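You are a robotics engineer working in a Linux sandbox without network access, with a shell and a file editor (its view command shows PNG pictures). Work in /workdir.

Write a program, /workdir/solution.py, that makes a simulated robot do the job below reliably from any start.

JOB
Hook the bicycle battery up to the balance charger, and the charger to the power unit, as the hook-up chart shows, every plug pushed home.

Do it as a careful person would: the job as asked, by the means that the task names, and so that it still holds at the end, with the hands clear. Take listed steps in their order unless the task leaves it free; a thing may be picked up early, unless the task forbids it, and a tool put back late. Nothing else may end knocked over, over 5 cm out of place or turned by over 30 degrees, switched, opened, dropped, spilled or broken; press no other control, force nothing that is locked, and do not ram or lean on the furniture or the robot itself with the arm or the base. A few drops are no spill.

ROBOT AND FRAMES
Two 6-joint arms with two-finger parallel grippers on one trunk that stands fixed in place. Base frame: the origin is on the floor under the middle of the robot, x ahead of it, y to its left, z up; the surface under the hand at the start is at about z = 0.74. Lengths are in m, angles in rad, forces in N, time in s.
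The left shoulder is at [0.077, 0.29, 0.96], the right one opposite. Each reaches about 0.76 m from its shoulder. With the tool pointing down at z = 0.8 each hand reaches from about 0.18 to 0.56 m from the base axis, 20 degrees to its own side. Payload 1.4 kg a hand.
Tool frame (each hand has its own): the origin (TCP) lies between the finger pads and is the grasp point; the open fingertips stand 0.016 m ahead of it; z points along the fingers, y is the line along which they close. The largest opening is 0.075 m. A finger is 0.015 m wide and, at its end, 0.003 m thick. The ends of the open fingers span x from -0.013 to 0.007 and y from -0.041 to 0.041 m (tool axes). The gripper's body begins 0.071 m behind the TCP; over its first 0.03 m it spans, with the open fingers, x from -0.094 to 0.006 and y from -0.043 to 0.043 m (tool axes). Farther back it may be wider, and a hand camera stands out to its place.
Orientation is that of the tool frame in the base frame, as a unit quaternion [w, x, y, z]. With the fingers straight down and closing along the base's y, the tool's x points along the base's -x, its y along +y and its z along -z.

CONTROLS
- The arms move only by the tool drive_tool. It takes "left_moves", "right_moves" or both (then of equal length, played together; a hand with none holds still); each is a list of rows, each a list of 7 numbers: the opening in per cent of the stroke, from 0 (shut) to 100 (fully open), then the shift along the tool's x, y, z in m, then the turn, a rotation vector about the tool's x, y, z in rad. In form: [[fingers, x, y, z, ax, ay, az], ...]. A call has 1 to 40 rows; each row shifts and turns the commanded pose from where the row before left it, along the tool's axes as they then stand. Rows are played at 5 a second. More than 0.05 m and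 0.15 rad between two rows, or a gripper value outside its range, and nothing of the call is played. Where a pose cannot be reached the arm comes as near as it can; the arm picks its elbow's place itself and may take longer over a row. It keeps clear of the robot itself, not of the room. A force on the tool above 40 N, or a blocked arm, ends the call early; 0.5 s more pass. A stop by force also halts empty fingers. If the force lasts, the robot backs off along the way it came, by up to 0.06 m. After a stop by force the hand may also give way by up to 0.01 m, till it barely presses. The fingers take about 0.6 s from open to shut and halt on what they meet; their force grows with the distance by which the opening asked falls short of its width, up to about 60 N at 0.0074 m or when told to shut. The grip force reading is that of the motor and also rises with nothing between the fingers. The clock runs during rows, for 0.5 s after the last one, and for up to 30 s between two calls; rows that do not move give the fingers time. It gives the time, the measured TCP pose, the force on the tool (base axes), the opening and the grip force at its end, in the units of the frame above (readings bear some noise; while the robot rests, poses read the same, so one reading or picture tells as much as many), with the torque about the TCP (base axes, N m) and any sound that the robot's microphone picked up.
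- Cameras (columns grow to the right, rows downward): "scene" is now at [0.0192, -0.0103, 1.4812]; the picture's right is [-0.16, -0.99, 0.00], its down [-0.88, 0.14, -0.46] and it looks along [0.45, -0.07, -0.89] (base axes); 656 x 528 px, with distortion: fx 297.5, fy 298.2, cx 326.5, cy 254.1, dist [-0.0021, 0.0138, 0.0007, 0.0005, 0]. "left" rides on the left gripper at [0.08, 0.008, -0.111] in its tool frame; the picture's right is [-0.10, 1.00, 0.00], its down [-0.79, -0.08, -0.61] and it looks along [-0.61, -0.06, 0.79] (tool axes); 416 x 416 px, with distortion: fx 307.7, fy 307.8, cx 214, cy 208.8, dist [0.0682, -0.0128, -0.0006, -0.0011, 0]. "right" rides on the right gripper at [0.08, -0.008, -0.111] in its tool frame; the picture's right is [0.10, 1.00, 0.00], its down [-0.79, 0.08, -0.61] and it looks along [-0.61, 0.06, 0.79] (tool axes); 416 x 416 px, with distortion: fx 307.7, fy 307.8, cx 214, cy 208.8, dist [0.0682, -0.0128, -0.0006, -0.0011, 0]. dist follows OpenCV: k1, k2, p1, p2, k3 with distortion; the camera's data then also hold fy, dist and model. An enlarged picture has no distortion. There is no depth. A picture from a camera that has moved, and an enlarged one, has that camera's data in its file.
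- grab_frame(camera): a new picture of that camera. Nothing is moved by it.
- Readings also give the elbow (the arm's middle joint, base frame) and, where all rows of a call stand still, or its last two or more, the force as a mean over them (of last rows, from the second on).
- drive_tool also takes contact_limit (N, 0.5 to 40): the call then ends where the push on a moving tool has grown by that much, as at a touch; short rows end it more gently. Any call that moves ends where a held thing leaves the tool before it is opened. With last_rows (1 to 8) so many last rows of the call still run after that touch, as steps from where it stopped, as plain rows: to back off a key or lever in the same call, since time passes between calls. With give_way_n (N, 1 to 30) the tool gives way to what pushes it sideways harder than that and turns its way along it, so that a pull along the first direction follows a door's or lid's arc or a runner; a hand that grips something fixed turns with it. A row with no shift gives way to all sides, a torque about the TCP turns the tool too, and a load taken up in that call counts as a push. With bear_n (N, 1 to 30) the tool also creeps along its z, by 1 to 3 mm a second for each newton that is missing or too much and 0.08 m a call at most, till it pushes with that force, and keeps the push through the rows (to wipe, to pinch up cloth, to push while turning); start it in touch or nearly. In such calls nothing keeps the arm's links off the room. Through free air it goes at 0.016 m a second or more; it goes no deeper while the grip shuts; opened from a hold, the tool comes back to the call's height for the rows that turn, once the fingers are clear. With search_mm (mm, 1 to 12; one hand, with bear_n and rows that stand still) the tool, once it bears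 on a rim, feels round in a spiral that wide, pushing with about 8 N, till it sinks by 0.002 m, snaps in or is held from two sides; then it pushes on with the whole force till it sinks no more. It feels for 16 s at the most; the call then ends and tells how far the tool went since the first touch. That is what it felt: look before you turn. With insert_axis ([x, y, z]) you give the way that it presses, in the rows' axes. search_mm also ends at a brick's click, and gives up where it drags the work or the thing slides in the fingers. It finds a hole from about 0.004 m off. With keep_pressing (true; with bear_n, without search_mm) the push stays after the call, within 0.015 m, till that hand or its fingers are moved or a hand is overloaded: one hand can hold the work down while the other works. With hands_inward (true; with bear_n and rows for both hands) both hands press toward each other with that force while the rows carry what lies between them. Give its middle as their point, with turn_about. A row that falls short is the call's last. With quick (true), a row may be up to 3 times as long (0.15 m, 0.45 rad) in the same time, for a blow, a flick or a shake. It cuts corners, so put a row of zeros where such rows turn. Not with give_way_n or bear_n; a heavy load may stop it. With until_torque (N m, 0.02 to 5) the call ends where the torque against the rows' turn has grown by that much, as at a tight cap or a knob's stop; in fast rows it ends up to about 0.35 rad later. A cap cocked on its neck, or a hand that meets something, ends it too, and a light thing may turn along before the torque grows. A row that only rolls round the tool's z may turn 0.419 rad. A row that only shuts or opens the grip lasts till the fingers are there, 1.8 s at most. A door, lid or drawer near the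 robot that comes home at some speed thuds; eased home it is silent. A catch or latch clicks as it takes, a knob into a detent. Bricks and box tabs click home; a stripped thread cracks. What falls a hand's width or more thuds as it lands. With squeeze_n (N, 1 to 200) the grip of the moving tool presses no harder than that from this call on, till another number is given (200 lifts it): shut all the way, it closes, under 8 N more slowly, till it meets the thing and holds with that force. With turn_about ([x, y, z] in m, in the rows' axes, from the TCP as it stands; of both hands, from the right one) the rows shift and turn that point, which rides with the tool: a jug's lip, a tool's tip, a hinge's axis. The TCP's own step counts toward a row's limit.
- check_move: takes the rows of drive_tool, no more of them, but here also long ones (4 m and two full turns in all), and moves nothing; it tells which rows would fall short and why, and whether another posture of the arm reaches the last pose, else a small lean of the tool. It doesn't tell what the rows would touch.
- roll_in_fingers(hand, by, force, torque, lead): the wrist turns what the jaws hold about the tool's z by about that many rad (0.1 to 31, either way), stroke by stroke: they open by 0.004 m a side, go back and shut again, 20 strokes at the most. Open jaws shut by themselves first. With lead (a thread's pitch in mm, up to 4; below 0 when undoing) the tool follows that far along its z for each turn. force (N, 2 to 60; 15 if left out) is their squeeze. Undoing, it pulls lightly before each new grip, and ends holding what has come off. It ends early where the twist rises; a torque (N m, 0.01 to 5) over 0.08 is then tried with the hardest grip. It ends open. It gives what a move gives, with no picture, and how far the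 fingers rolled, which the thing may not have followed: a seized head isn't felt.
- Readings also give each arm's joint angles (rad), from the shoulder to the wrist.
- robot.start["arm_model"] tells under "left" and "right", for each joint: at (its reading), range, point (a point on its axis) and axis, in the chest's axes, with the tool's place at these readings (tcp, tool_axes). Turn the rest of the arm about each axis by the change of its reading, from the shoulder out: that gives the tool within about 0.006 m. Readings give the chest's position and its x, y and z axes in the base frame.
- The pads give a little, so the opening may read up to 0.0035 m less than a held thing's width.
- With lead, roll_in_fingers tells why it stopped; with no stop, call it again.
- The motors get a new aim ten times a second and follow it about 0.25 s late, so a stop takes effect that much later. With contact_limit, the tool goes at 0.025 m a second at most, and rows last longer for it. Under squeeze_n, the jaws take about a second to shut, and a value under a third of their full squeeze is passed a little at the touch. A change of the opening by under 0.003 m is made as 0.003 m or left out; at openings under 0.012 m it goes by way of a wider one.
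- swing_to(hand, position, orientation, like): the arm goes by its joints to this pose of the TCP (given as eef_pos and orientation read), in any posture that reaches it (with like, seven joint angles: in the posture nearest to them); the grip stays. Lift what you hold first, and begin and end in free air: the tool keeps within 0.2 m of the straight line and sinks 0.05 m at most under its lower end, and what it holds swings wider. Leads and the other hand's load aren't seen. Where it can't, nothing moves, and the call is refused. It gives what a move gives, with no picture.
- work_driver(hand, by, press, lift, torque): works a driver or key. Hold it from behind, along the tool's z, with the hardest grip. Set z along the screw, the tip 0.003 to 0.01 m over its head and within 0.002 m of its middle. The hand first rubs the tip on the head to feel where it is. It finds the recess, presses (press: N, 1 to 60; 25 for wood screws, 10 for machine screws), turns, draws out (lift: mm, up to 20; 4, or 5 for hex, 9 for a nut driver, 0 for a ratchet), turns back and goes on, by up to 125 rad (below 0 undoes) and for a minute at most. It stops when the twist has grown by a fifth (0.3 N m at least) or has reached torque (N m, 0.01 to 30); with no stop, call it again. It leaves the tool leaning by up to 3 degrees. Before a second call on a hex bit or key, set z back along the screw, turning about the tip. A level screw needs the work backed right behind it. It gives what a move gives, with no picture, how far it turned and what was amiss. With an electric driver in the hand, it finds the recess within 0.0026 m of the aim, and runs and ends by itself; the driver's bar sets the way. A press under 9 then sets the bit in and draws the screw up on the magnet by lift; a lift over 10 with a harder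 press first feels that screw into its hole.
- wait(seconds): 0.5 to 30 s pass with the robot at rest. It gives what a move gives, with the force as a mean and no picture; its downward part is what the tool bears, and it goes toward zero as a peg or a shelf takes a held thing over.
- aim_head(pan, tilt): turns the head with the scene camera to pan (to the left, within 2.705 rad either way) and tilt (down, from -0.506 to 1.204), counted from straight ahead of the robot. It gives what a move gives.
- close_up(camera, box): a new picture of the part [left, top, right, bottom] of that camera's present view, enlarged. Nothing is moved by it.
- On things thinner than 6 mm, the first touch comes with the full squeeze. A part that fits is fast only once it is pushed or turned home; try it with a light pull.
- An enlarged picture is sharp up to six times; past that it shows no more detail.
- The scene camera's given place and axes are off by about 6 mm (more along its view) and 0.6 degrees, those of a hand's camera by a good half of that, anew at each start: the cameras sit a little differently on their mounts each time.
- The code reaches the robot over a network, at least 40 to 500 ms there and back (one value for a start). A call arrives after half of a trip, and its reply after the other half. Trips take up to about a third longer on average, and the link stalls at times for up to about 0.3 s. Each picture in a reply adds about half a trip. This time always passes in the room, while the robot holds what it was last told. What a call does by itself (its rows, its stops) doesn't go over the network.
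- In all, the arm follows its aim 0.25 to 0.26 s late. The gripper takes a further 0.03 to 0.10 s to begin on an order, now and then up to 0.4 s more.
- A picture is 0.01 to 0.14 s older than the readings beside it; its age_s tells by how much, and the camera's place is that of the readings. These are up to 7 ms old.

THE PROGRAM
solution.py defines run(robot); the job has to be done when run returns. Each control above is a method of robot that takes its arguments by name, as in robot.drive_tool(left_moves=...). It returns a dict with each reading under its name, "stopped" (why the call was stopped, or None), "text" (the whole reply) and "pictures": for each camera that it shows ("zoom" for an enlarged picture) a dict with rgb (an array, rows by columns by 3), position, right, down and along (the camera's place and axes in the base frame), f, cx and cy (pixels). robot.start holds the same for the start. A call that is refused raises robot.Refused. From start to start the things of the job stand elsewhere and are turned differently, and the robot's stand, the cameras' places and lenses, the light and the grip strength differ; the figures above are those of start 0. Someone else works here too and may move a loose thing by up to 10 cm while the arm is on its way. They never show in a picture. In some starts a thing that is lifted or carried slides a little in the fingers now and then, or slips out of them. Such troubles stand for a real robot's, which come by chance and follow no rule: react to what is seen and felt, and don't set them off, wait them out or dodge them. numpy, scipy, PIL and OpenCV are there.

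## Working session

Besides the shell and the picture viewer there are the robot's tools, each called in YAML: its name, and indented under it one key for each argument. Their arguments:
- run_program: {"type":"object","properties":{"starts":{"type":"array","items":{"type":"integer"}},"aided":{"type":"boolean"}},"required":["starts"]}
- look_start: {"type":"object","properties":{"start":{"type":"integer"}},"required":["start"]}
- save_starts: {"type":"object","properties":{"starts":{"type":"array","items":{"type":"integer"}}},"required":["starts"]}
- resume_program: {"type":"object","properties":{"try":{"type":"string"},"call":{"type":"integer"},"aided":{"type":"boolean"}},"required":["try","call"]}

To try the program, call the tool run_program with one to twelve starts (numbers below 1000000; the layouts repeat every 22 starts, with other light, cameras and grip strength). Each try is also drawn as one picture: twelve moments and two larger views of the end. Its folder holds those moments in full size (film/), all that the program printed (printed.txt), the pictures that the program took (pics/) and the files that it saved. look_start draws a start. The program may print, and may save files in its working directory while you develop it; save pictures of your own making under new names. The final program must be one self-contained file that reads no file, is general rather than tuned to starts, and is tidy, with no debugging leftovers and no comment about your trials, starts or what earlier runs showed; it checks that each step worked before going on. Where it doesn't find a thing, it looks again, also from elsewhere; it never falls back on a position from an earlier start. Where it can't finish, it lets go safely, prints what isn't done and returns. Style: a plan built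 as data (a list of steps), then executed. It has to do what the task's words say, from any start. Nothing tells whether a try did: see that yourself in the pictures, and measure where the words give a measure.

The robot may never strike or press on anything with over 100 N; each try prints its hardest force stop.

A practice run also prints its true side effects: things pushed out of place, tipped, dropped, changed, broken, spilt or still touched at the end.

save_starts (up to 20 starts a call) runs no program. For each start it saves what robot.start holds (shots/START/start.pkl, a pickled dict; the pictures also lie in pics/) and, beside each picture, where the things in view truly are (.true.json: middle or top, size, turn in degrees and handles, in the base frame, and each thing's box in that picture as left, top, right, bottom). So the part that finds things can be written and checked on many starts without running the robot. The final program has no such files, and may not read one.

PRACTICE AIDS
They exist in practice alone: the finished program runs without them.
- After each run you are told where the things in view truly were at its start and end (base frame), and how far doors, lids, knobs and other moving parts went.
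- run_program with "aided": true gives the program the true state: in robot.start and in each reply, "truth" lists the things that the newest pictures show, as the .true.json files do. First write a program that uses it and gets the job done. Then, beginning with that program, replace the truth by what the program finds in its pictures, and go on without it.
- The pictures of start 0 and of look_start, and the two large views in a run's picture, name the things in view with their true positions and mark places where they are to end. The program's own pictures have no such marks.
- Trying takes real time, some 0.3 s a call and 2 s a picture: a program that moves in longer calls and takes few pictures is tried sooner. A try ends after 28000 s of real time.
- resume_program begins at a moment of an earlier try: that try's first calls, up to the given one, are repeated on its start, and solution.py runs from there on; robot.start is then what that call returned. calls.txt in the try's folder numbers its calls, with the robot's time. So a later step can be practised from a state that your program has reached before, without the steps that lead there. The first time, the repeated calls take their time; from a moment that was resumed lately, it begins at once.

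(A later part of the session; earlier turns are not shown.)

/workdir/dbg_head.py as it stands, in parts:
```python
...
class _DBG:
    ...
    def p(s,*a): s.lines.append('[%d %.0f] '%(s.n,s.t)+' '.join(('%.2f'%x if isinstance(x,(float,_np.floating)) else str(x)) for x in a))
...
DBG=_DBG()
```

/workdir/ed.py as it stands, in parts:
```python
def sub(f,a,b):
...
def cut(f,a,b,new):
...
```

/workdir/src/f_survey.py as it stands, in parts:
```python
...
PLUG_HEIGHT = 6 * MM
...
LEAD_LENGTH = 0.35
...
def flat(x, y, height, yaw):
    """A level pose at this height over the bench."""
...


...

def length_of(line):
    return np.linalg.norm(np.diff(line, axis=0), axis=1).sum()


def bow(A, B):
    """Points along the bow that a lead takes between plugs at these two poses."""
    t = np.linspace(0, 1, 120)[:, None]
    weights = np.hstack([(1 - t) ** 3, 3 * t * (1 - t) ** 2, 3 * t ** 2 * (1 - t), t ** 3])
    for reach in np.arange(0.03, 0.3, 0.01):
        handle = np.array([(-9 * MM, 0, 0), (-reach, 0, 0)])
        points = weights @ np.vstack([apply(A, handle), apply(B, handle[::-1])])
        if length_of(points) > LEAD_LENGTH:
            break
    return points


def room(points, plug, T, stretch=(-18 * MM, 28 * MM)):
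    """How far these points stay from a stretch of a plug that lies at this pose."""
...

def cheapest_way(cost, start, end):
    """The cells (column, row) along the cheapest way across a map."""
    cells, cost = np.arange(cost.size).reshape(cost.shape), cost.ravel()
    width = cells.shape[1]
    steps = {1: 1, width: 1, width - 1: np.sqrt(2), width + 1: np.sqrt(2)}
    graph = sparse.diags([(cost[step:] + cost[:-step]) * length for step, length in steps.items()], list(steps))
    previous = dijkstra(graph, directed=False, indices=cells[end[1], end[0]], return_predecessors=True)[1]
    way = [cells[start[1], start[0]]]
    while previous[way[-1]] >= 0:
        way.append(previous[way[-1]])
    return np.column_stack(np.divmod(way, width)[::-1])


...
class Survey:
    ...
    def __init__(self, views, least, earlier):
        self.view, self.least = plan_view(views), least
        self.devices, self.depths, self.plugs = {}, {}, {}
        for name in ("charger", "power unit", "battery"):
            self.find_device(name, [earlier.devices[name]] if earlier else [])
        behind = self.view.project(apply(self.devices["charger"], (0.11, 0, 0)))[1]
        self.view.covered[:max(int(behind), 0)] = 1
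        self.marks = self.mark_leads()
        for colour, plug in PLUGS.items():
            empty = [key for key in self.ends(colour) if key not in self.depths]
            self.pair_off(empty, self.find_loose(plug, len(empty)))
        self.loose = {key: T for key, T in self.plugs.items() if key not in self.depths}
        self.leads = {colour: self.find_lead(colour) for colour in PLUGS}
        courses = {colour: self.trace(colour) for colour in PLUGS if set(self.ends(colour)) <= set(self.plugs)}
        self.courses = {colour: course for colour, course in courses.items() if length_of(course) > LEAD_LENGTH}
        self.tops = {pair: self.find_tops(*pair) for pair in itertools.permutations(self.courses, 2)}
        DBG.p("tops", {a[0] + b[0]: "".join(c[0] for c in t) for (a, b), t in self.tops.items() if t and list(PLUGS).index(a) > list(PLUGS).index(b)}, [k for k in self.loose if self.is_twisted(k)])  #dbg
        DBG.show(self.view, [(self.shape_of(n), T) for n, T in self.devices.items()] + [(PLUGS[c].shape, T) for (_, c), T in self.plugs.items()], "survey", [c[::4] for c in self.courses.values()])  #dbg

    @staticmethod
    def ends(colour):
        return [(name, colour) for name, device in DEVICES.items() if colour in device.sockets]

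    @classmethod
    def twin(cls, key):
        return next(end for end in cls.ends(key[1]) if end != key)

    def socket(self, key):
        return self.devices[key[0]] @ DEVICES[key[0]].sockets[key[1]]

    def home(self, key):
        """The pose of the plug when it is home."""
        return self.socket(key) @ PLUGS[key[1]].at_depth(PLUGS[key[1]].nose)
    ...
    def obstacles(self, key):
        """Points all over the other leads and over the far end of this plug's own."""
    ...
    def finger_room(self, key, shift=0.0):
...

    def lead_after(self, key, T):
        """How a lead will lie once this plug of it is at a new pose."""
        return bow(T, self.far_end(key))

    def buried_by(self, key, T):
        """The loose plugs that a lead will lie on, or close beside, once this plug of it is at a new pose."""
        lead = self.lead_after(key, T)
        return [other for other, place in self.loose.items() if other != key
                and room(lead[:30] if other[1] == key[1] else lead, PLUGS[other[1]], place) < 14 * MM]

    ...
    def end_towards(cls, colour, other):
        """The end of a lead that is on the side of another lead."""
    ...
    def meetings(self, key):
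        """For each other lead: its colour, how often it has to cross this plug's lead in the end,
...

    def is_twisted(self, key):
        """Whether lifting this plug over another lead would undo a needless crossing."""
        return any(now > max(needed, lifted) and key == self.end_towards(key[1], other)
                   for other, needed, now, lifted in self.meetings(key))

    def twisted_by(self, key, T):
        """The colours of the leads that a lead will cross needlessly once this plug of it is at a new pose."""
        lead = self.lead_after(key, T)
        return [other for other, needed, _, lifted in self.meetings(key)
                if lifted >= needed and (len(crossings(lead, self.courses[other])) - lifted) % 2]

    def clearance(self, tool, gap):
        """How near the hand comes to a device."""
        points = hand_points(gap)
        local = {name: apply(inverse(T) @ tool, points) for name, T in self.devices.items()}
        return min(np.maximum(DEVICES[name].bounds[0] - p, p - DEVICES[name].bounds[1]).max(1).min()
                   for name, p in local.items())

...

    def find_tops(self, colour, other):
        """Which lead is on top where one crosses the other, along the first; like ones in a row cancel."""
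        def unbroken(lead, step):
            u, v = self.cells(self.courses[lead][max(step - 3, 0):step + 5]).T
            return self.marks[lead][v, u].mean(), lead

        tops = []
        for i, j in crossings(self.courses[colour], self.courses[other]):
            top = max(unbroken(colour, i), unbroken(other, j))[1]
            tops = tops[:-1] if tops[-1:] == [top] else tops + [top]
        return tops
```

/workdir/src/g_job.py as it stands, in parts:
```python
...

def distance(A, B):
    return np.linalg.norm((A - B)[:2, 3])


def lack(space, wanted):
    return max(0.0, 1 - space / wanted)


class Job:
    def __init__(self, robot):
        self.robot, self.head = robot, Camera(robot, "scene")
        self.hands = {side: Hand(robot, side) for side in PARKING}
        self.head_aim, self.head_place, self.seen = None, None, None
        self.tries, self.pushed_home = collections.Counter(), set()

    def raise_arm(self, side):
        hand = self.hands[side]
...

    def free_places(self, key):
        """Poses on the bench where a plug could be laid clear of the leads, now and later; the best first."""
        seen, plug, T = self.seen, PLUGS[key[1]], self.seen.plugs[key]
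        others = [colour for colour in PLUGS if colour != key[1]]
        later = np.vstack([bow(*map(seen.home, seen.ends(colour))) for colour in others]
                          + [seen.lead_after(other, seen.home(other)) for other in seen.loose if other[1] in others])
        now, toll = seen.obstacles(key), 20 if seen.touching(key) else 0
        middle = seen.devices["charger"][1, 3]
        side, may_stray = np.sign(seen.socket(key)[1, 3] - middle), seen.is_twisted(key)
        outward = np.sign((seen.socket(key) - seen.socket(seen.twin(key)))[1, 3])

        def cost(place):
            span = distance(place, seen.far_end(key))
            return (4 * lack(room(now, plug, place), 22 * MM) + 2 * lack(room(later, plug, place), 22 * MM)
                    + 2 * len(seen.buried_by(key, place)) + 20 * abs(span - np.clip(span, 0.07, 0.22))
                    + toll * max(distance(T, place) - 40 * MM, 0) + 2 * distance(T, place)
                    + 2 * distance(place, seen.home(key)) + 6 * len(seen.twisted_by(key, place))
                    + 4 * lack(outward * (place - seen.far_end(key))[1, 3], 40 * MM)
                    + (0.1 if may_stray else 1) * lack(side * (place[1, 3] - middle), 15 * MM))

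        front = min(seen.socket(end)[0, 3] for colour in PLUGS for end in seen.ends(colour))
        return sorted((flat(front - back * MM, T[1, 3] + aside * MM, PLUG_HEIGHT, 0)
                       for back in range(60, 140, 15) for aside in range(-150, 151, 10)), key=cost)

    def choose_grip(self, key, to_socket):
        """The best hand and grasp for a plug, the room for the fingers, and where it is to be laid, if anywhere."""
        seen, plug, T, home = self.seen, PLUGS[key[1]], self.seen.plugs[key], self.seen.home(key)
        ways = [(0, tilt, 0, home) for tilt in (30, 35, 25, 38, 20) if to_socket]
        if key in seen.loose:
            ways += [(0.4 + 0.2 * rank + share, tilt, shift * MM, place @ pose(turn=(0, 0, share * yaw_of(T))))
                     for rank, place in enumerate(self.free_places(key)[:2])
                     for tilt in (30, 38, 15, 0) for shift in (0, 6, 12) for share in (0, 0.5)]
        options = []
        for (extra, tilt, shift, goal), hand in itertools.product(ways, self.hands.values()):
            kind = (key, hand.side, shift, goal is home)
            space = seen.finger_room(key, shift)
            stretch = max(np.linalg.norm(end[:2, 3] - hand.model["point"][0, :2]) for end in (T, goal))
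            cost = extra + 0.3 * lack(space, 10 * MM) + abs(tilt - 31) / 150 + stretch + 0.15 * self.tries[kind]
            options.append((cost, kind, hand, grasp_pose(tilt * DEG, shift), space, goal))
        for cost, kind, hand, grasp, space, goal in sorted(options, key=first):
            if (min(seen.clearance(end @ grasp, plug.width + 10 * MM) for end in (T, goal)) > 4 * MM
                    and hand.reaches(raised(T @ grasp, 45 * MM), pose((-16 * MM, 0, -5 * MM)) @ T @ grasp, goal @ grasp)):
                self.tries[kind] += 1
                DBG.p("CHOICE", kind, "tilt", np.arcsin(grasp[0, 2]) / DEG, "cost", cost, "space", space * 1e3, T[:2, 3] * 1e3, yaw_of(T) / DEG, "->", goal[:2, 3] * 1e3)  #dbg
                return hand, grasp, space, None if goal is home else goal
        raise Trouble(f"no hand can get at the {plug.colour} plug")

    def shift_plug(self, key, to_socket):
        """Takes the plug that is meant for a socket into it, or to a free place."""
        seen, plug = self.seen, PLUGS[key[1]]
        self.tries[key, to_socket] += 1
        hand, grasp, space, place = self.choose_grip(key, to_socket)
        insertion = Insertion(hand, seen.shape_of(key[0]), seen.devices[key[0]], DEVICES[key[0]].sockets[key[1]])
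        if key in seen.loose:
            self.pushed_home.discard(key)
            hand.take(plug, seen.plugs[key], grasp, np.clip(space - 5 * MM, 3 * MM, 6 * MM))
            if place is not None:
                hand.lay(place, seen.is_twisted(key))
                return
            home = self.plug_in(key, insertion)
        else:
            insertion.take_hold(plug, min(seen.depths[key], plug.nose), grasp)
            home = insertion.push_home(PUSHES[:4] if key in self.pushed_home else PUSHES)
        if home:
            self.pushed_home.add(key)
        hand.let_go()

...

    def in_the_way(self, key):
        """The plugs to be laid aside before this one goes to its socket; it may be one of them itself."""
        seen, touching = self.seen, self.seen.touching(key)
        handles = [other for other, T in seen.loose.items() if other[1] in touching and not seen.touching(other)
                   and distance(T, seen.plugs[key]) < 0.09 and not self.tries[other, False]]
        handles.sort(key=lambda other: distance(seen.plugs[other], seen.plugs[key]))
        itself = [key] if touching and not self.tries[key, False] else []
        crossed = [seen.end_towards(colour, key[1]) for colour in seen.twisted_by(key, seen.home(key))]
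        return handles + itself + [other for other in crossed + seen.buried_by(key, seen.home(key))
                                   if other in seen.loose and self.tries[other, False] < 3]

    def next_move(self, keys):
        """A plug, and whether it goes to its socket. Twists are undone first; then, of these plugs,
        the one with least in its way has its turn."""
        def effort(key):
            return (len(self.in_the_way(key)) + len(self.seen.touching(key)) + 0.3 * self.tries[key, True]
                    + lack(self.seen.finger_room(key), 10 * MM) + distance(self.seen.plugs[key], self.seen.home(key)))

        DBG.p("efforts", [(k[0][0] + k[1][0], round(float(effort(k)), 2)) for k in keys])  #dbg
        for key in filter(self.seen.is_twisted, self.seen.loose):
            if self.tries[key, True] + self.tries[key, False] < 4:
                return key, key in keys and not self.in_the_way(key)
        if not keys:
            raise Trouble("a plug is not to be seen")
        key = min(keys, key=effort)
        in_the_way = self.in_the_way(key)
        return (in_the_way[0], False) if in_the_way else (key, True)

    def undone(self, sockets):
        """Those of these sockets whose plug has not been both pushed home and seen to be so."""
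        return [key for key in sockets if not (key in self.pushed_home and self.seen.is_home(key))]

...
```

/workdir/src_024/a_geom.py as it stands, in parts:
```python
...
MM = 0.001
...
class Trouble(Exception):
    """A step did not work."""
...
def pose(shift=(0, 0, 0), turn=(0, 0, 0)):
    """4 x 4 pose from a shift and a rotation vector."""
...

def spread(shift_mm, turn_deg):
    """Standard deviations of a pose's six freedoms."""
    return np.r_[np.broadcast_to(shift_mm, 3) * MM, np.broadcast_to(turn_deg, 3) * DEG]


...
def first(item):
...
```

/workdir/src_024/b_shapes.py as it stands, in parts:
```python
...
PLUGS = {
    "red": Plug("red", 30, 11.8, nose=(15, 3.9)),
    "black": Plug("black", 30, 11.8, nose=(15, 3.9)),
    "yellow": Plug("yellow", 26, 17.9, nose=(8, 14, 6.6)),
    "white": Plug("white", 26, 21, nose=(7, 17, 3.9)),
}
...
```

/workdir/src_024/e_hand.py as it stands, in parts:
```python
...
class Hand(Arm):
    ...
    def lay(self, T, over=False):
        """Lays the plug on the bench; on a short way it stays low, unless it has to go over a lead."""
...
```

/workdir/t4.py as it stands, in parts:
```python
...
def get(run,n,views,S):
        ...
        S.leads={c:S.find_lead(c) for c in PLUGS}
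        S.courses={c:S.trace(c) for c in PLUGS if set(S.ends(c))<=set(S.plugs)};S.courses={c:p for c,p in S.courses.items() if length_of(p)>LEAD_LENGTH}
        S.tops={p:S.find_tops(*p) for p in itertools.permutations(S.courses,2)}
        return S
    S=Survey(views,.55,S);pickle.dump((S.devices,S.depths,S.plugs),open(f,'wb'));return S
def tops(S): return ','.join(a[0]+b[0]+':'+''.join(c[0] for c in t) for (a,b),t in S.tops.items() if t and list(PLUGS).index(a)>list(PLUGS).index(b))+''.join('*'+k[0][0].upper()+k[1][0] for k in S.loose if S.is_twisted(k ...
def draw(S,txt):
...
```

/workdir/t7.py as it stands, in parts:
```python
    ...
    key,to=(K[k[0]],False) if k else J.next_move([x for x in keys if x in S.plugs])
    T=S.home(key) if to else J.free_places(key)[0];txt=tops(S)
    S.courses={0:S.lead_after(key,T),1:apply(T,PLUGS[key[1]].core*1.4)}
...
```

View /workdir/v/a.png

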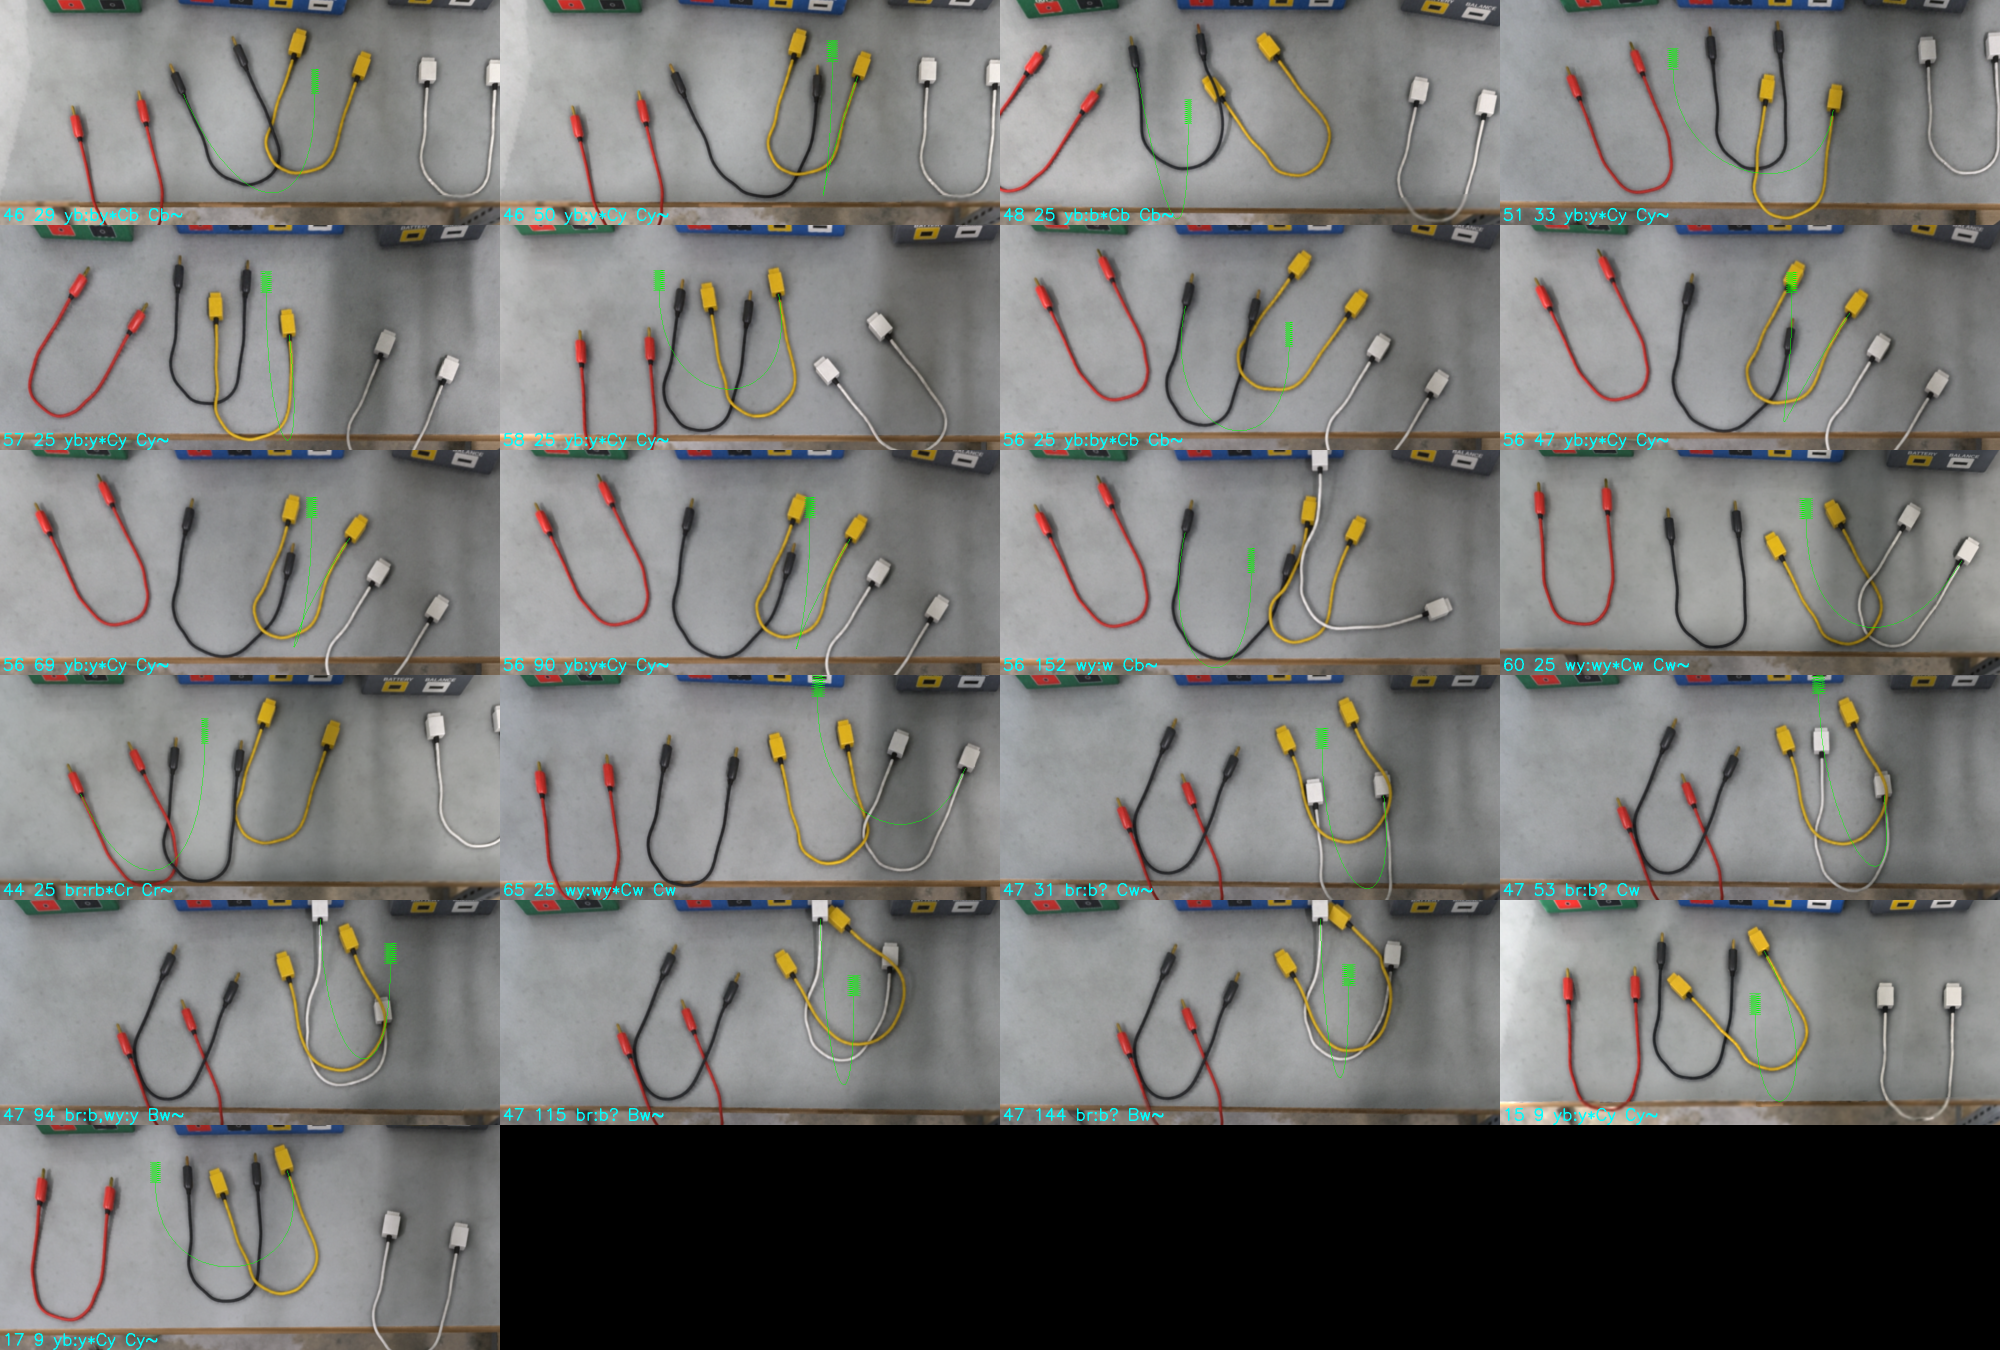

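```bash
cd /workdir; cat > /tmp/e.py <<'E'
from ed import *
f='src/f_survey.py'
cut(f,'    def is_twisted(self, key):','    def twisted_by','''    def twists(self, key):
        """How often this plug's lead crosses another, where lifting the plug over it undoes a needless crossing."""
        return max((now for other, needed, now, lifted in self.meetings(key)
                    if now > max(needed, lifted) and key == self.end_towards(key[1], other)), default=0)

''')
sub(f,'if self.is_twisted(k)','if self.twists(k)')
sub('t4.py','S.is_twisted','S.twists')
f='src/g_job.py'
sub(f,'middle), seen.is_twisted(key)','middle), seen.twists(key) > 1')
sub(f,'hand.lay(place, seen.is_twisted(key))','hand.lay(place, over=seen.twists(key) > 0)')
cut(f,'        itself = [key] if touching','    def next_move','''        crossed = [seen.end_towards(colour, key[1]) for colour in seen.twisted_by(key, seen.home(key))]
        others = [other for other in crossed + seen.buried_by(key, seen.home(key))
                  if other in seen.loose and self.tries[other, False] < 3]
        own_moves = 2 if others and seen.twists(key) else 1 if touching else 0
        return handles + ([key] if self.tries[key, False] < own_moves else []) + others

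''')
sub(f,'''        seen, touching = self.seen, self.seen.touching(key)
''','''        if key not in self.seen.loose:
            return []
        seen, touching = self.seen, self.seen.touching(key)
''')
sub(f,'seen.plugs[key]) < 0.09 and','seen.plugs[key]) < 0.125 and')
cut(f,'        for key in filter(self.seen.is_twisted','        if not keys:\n            raise','''        for key in self.seen.loose:
            if self.seen.twists(key) and self.tries[key, True] + self.tries[key, False] < 4:
                if key in keys and not self.in_the_way(key):
                    return key, True
                twin = self.seen.twin(key)
                if self.seen.twists(key) > 1 or twin not in keys:
                    return key, False
                keys = [other for other in keys if other[0] == twin[0]]     # the far ends first, to make room
''')
E
PYTHONPATH=. python3 /tmp/e.py
python3 t7.py 024_46:29 024_46:50 024_48:25 024_51:33 024_57:25 024_58:25 024_56:{25,47}  024_47:{31,53,94,115,144} 018_15:0 018_17:0 020_36:{69,114,136,178} 020_35:100
```

```text
(no output)
```

View /workdir/v/a.png

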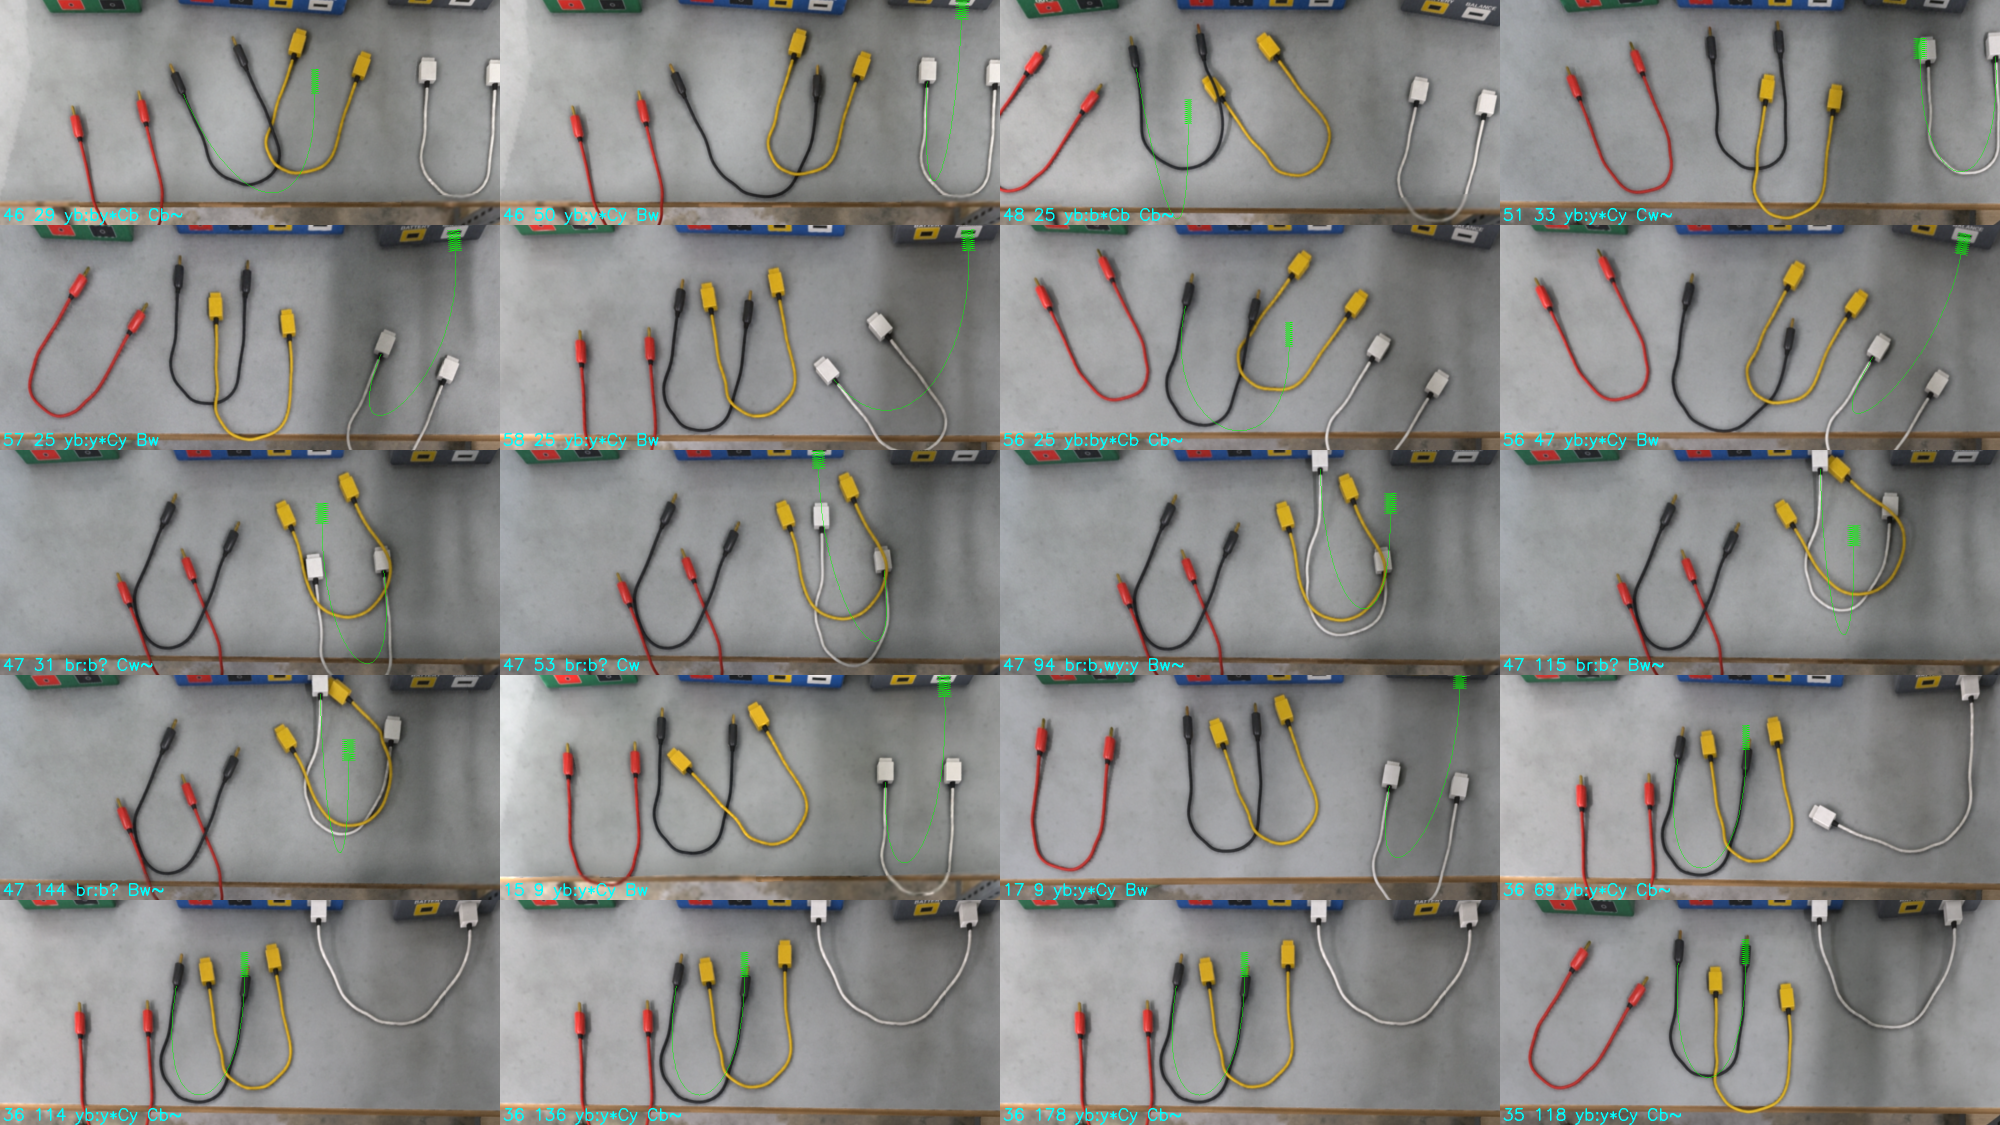

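```bash
cd /workdir; cat > /tmp/e.py <<'E'
from ed import *
f='src/g_job.py'
cut(f,'    def free_places(self, key):','    def choose_grip','')
sub(f,'for rank, place in enumerate(self.free_places(key)[:2])','for rank, (_, place) in enumerate(seen.free_places(key)[:2])')
cut(f,'def distance(A, B):','class Job','')
cut(f,'    def in_the_way(self, key):','    def undone','''    def handles(self, key):
        """The plugs by which the leads that lie on this one can be lifted off it, the nearest first."""
        seen = self.seen
        near = sorted((distance(T, seen.plugs[key]), other) for other, T in seen.loose.items()
                      if other[1] in seen.touching(key) and not seen.touching(other) and not self.tries[other, False])
        return [other for way, other in near if way < 0.125]

    def in_the_way(self, key):
        """The plugs to be laid aside before this one goes to its socket; it may be one of them itself."""
        seen = self.seen
        if key not in seen.loose:
            return []
        crossed = [seen.end_towards(colour, key[1]) for colour in seen.twisted_by(key, seen.home(key))]
        others = [other for other in crossed + seen.buried_by(key, seen.home(key))
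                  if other in seen.loose and self.tries[other, False] < 3]
        return self.handles(key) + ([key] if seen.touching(key) and not self.tries[key, False] else []) + others

    def untwisting_move(self, key, keys):
        """A twisted plug goes over the other lead; its twin first makes room for it if need be."""
        seen, twin = self.seen, self.seen.twin(key)
        if key in keys and not self.in_the_way(key):
            return key, True
        DBG.p("untwist", key, seen.free_places(key)[0][0])  #dbg
        cramped = seen.twists(key) == 1 and seen.free_places(key)[0][0] > 3
        return twin if cramped and twin in seen.loose and not self.tries[twin, False] else key, False

    def next_move(self, keys):
        """A plug, and whether it goes to its socket. Twists are undone first; then, of these plugs,
        the one with least in its way has its turn."""
        seen = self.seen

        def effort(key):
            return (len(self.in_the_way(key)) + len(seen.touching(key)) + 0.3 * self.tries[key, True]
                    + lack(seen.finger_room(key), 10 * MM) + distance(seen.plugs[key], seen.home(key)))

        DBG.p("efforts", [(k[0][0] + k[1][0], round(float(effort(k)), 2)) for k in keys])  #dbg
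        for key in seen.loose:
            if seen.twists(key) and self.tries[key, True] + self.tries[key, False] < 3:
                return self.untwisting_move(key, keys)
        if not keys:
            raise Trouble("a plug is not to be seen")
        key = min(keys, key=effort)
        for other in self.in_the_way(key):
            if seen.touching(other) or distance(seen.free_places(other)[0][1], seen.plugs[other]) > 15 * MM:
                return (self.handles(other) + [other])[0], False
        return key, True

''')
sub('src/a_geom.py','def spread(','''def distance(A, B):
    """How far two poses are apart, seen from above."""
    return np.linalg.norm((A - B)[:2, 3])


def spread(''')
f='src/f_survey.py'
sub(f,'def cheapest_way(','''def lack(space, wanted):
    return max(0.0, 1 - space / wanted)


def cheapest_way(''')
sub(f,'    def clearance(self','''    def free_places(self, key):
        """Where a plug could be laid clear of the leads, now and later. Gives (cost, pose), best first."""
        plug, T, far_end = PLUGS[key[1]], self.plugs[key], self.far_end(key)
        others = [colour for colour in PLUGS if colour != key[1]]
        later = np.vstack([bow(*map(self.home, self.ends(colour))) for colour in others]
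                          + [self.lead_after(other, self.home(other)) for other in self.loose if other[1] in others])
        now, toll = self.obstacles(key), 20 if self.touching(key) else 0
        middle = self.devices["charger"][1, 3]
        side, may_stray = np.sign(self.socket(key)[1, 3] - middle), self.twists(key) > 1
        outward = np.sign((self.socket(key) - self.socket(self.twin(key)))[1, 3])
        least_span = 150 * MM if self.twin(key) in self.loose and self.twists(self.twin(key)) else 40 * MM

        def cost(place):
            span = distance(place, far_end)
            crowding = 4 * lack(room(now, plug, place), 22 * MM) + 2 * lack(room(later, plug, place), 22 * MM)
            tangling = 2 * len(self.buried_by(key, place)) + 6 * len(self.twisted_by(key, place))
            bending = 20 * abs(span - np.clip(span, 0.07, 0.22)) + 4 * lack(outward * (place - far_end)[1, 3], least_span)
            straying = (0.1 if may_stray else 1) * lack(side * (place[1, 3] - middle), 15 * MM)
            way = 2 * distance(T, place) + 2 * distance(place, self.home(key))
            return crowding + tangling + bending + straying + way + toll * max(distance(T, place) - 40 * MM, 0)

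        front = min(self.socket(end)[0, 3] for colour in PLUGS for end in self.ends(colour))
        places = [flat(front - back * MM, T[1, 3] + aside * MM, PLUG_HEIGHT, 0)
                  for back in range(60, 140, 15) for aside in range(-150, 151, 10)]
        return sorted(zip(map(cost, places), places), key=first)

    def clearance(self''')
sub('t7.py','T=S.home(key) if to else J.free_places(key)[0];txt=tops(S)','T=S.home(key) if to else S.free_places(key)[0][1];txt=tops(S)+str([round(float(S.free_places(x)[0][0]),1) for x in S.loose if S.twists(x)])')
E
PYTHONPATH=. python3 /tmp/e.py
time python3 t7.py 024_46:29 024_46:50 024_48:25 024_51:33 024_57:25 024_58:25 024_56:{25,47}  024_47:{31,53,94,115,144} 018_15:0 018_17:0 020_36:{69,} 020_35:100 2>&1 | tail -1;  time python3 t7.py 024_46:29 024_46:50 024_48:25 024_51:33 024_57:25 024_58:25 024_56:{25,47}  024_47:{31,53,94,115,144} 018_15:0 018_17:0 020_36:69
```

```text
ValueError: invalid literal for int() with base 10: ''
real	0m43.772s
user	0m43.278s
sys	0m0.415s

real	0m42.640s
user	0m42.495s
sys	0m0.315s
```

View /workdir/v/a.png

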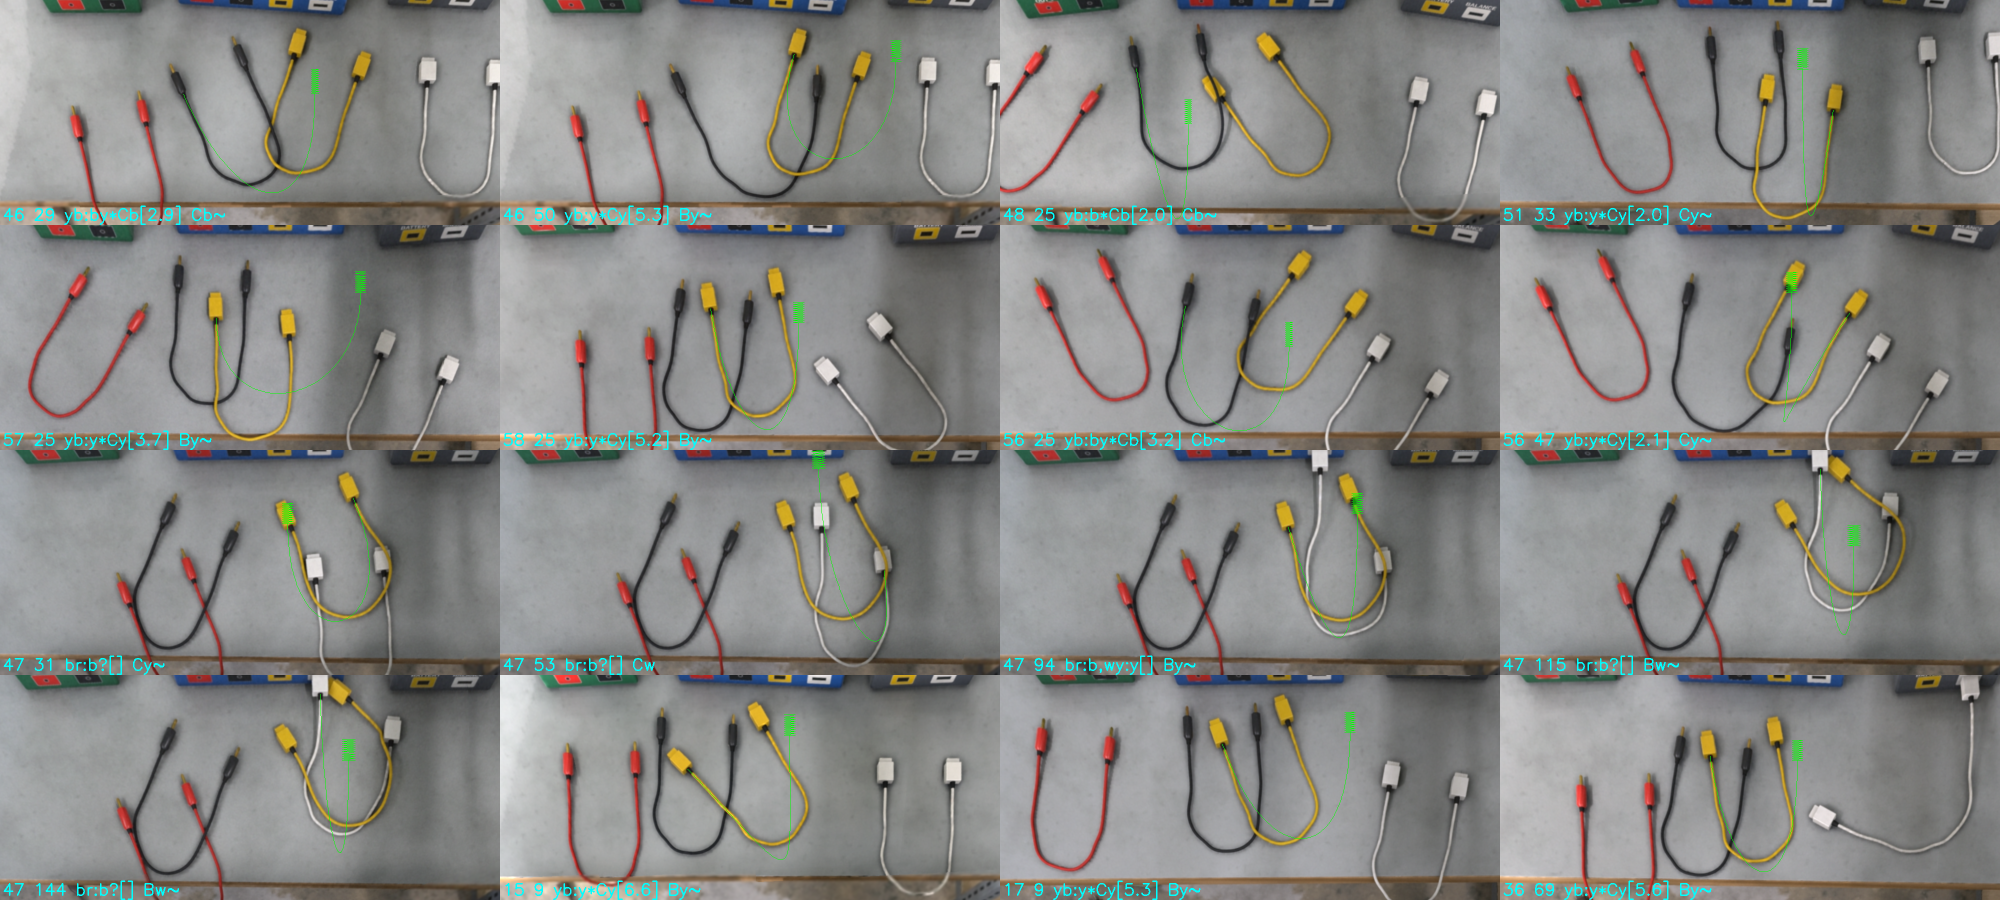

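```bash
cd /workdir; cat > /tmp/e.py <<'E'
from ed import *
f='src/f_survey.py'
cut(f,'    def lead_after(self, key, T):','    def buried_by','''    def lead_after(self, key, T):
        """How a lead will lie once this plug of it is at a new pose; a short move changes it little."""
        return bow(T, self.far_end(key)) + self.sways.get(key, 0) * np.exp(-distance(T, self.plugs[key]) / 0.15)

''')
sub(f,'''        self.tops = {pair''','''        self.sways = {key: self.find_sway(key) for key in self.loose if key[1] in self.courses}
        self.tops = {pair''')
sub(f,'    def find_tops(self','''    def find_sway(self, key):
        """How far each point of a lead, from this plug on, lies off an even bow."""
        course = self.courses[key[1]][::1 if key == self.ends(key[1])[0] else -1]
        even = bow(self.plugs[key], self.far_end(key))
        way, shares = way_along(course), way_along(even) / way_along(even)[-1]
        stops = 24 * MM + shares * (way[-1] - 48 * MM)
        return np.column_stack([np.interp(stops, way, values) for values in course.T]) - even

    def find_tops(self''')
cut(f,'def length_of(line):','def bow(','''def way_along(line):
    return np.r_[0, np.linalg.norm(np.diff(line, axis=0), axis=1).cumsum()]


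''')
sub(f,'length_of(points)','way_along(points)[-1]')
sub(f,'length_of(course)','way_along(course)[-1]')
sub('t4.py','length_of(p)>LEAD_LENGTH}','way_along(p)[-1]>LEAD_LENGTH};S.sways={k:S.find_sway(k) for k in S.loose if k[1] in S.courses}')
E
PYTHONPATH=. python3 /tmp/e.py
time python3 t7.py 024_46:29 024_46:50 024_48:25 024_51:33 024_57:25 024_58:25 024_56:{25,47}  024_47:{31,53,94} 018_15:0 018_17:0 024_44:25 024_60:25 024_65:25
```

```text
real	0m36.413s
user	0m36.583s
sys	0m0.278s
```

View /workdir/v/a.png

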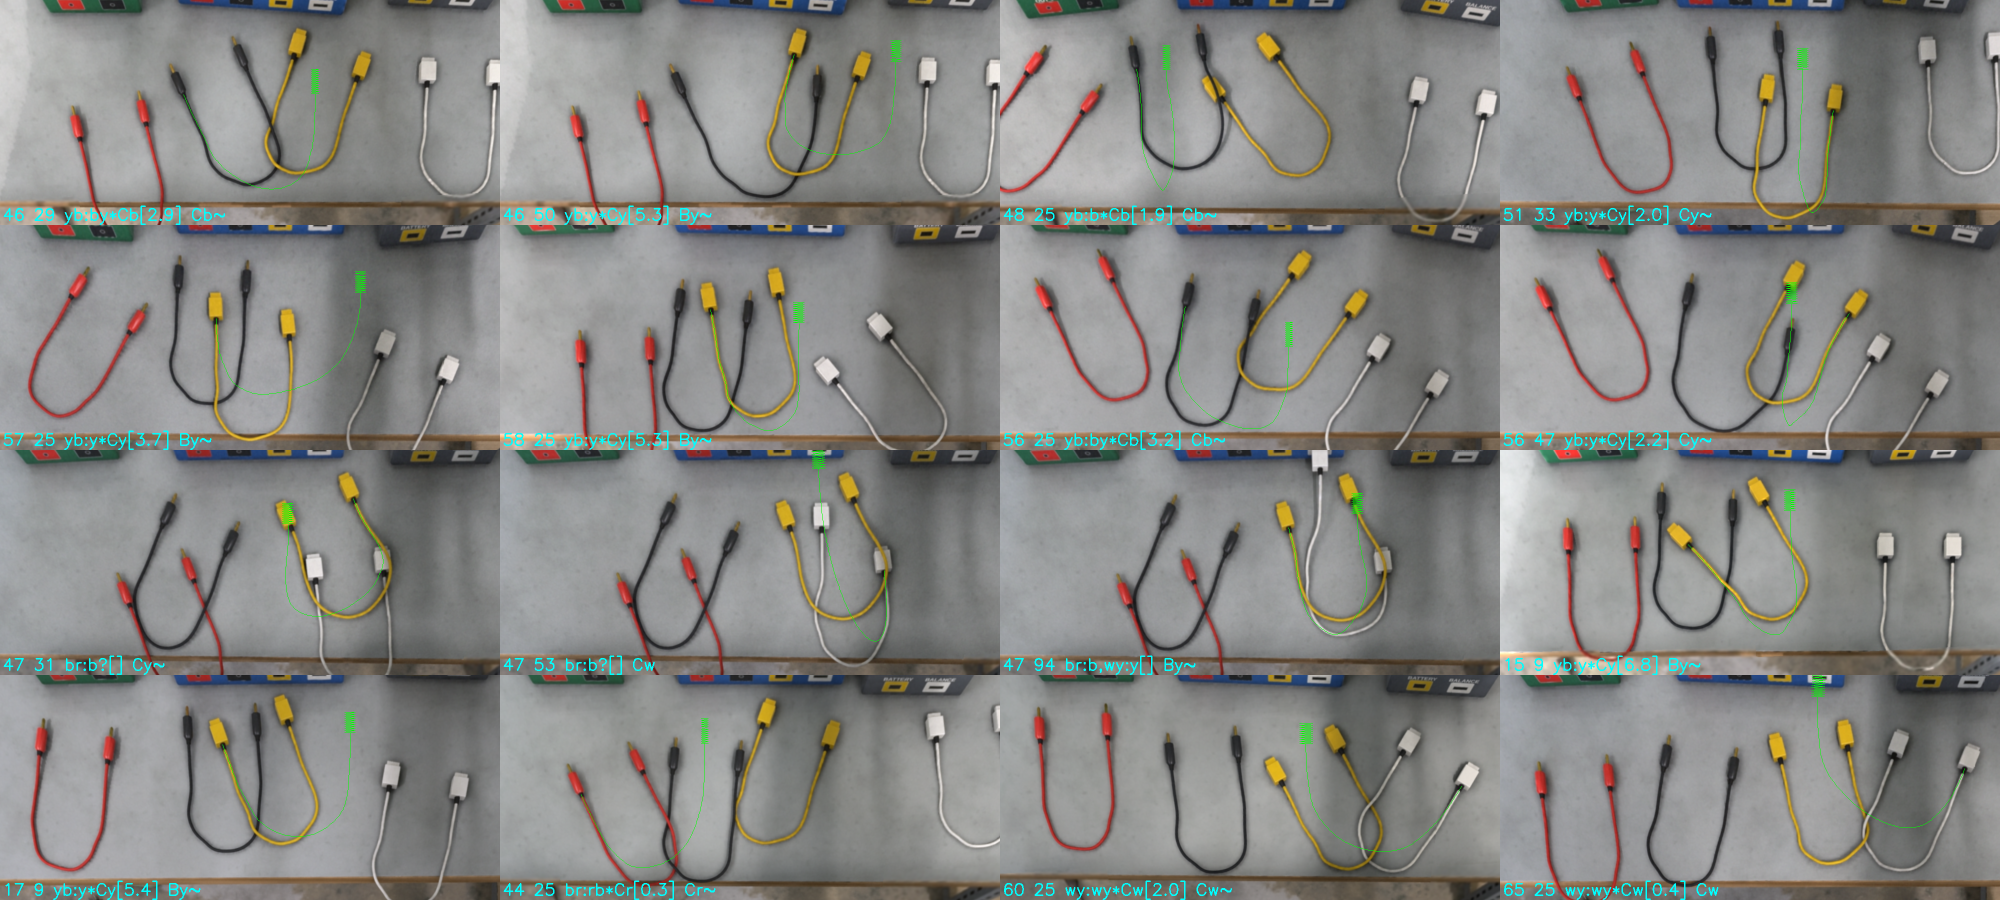

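```bash
cd /workdir; cat > /tmp/e.py <<'E'
from ed import *
f='src/f_survey.py'
cut(f,'    def lead_after(self, key, T):','    @classmethod\n    def end_towards','''    def lead_after(self, key, T):
        """How a lead will lie once this plug of it is at a new pose; a short move shifts only its near part."""
        even = bow(T, self.far_end(key))
        if key[1] not in self.courses:
            return even
        course, stops = self.courses[key[1]][::1 if key == self.ends(key[1])[0] else -1], way_along(even)
        now = np.column_stack([np.interp(stops + 24 * MM, way_along(course), values) for values in course.T])
        return now + (even - now) * np.exp(-(stops[:, None] / (0.04 + 4 * distance(T, self.plugs[key]))) ** 2)

    def rooms_after(self, key, T):
        """How far a lead will stay from each loose plug once this plug of it is at a new pose."""
        lead = self.lead_after(key, T)
        return {other: room(lead[:30] if other[1] == key[1] else lead, PLUGS[other[1]], place)
                for other, place in self.loose.items() if other != key}

''')
sub(f,'''        self.sways = {key: self.find_sway(key) for key in self.loose if key[1] in self.courses}
''','')
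cut(f,'    def find_sway(self','    def find_tops','')
sub(f,'''            tangling = 2 * len(self.buried_by(key, place)) + 6 * len(self.twisted_by(key, place))
''','''            tangling = (sum(4 * lack(space, 20 * MM) for space in self.rooms_after(key, place).values())
                        + 6 * len(self.twisted_by(key, place)))
''')
sub('src/g_job.py','''        others = [other for other in crossed + seen.buried_by(key, seen.home(key))
                  if other in seen.loose and self.tries[other, False] < 3]
''','''        buried = [other for other, space in seen.rooms_after(key, seen.home(key)).items() if space < 14 * MM]
        others = [other for other in crossed + buried if other in seen.loose and self.tries[other, False] < 3]
''')
sub('t4.py',';S.sways={k:S.find_sway(k) for k in S.loose if k[1] in S.courses}','')
E
PYTHONPATH=. python3 /tmp/e.py
time python3 t7.py 024_46:29 024_46:50 024_48:25 024_51:33 024_57:25 024_58:25 024_56:{25,47}  024_47:{31,53,94} 018_15:0 018_17:0 024_44:25 024_60:25 024_65:25; ./build.sh dev
```

```text
1378 solution.py
real	0m35.612s
user	0m35.862s
sys	0m0.236s
```

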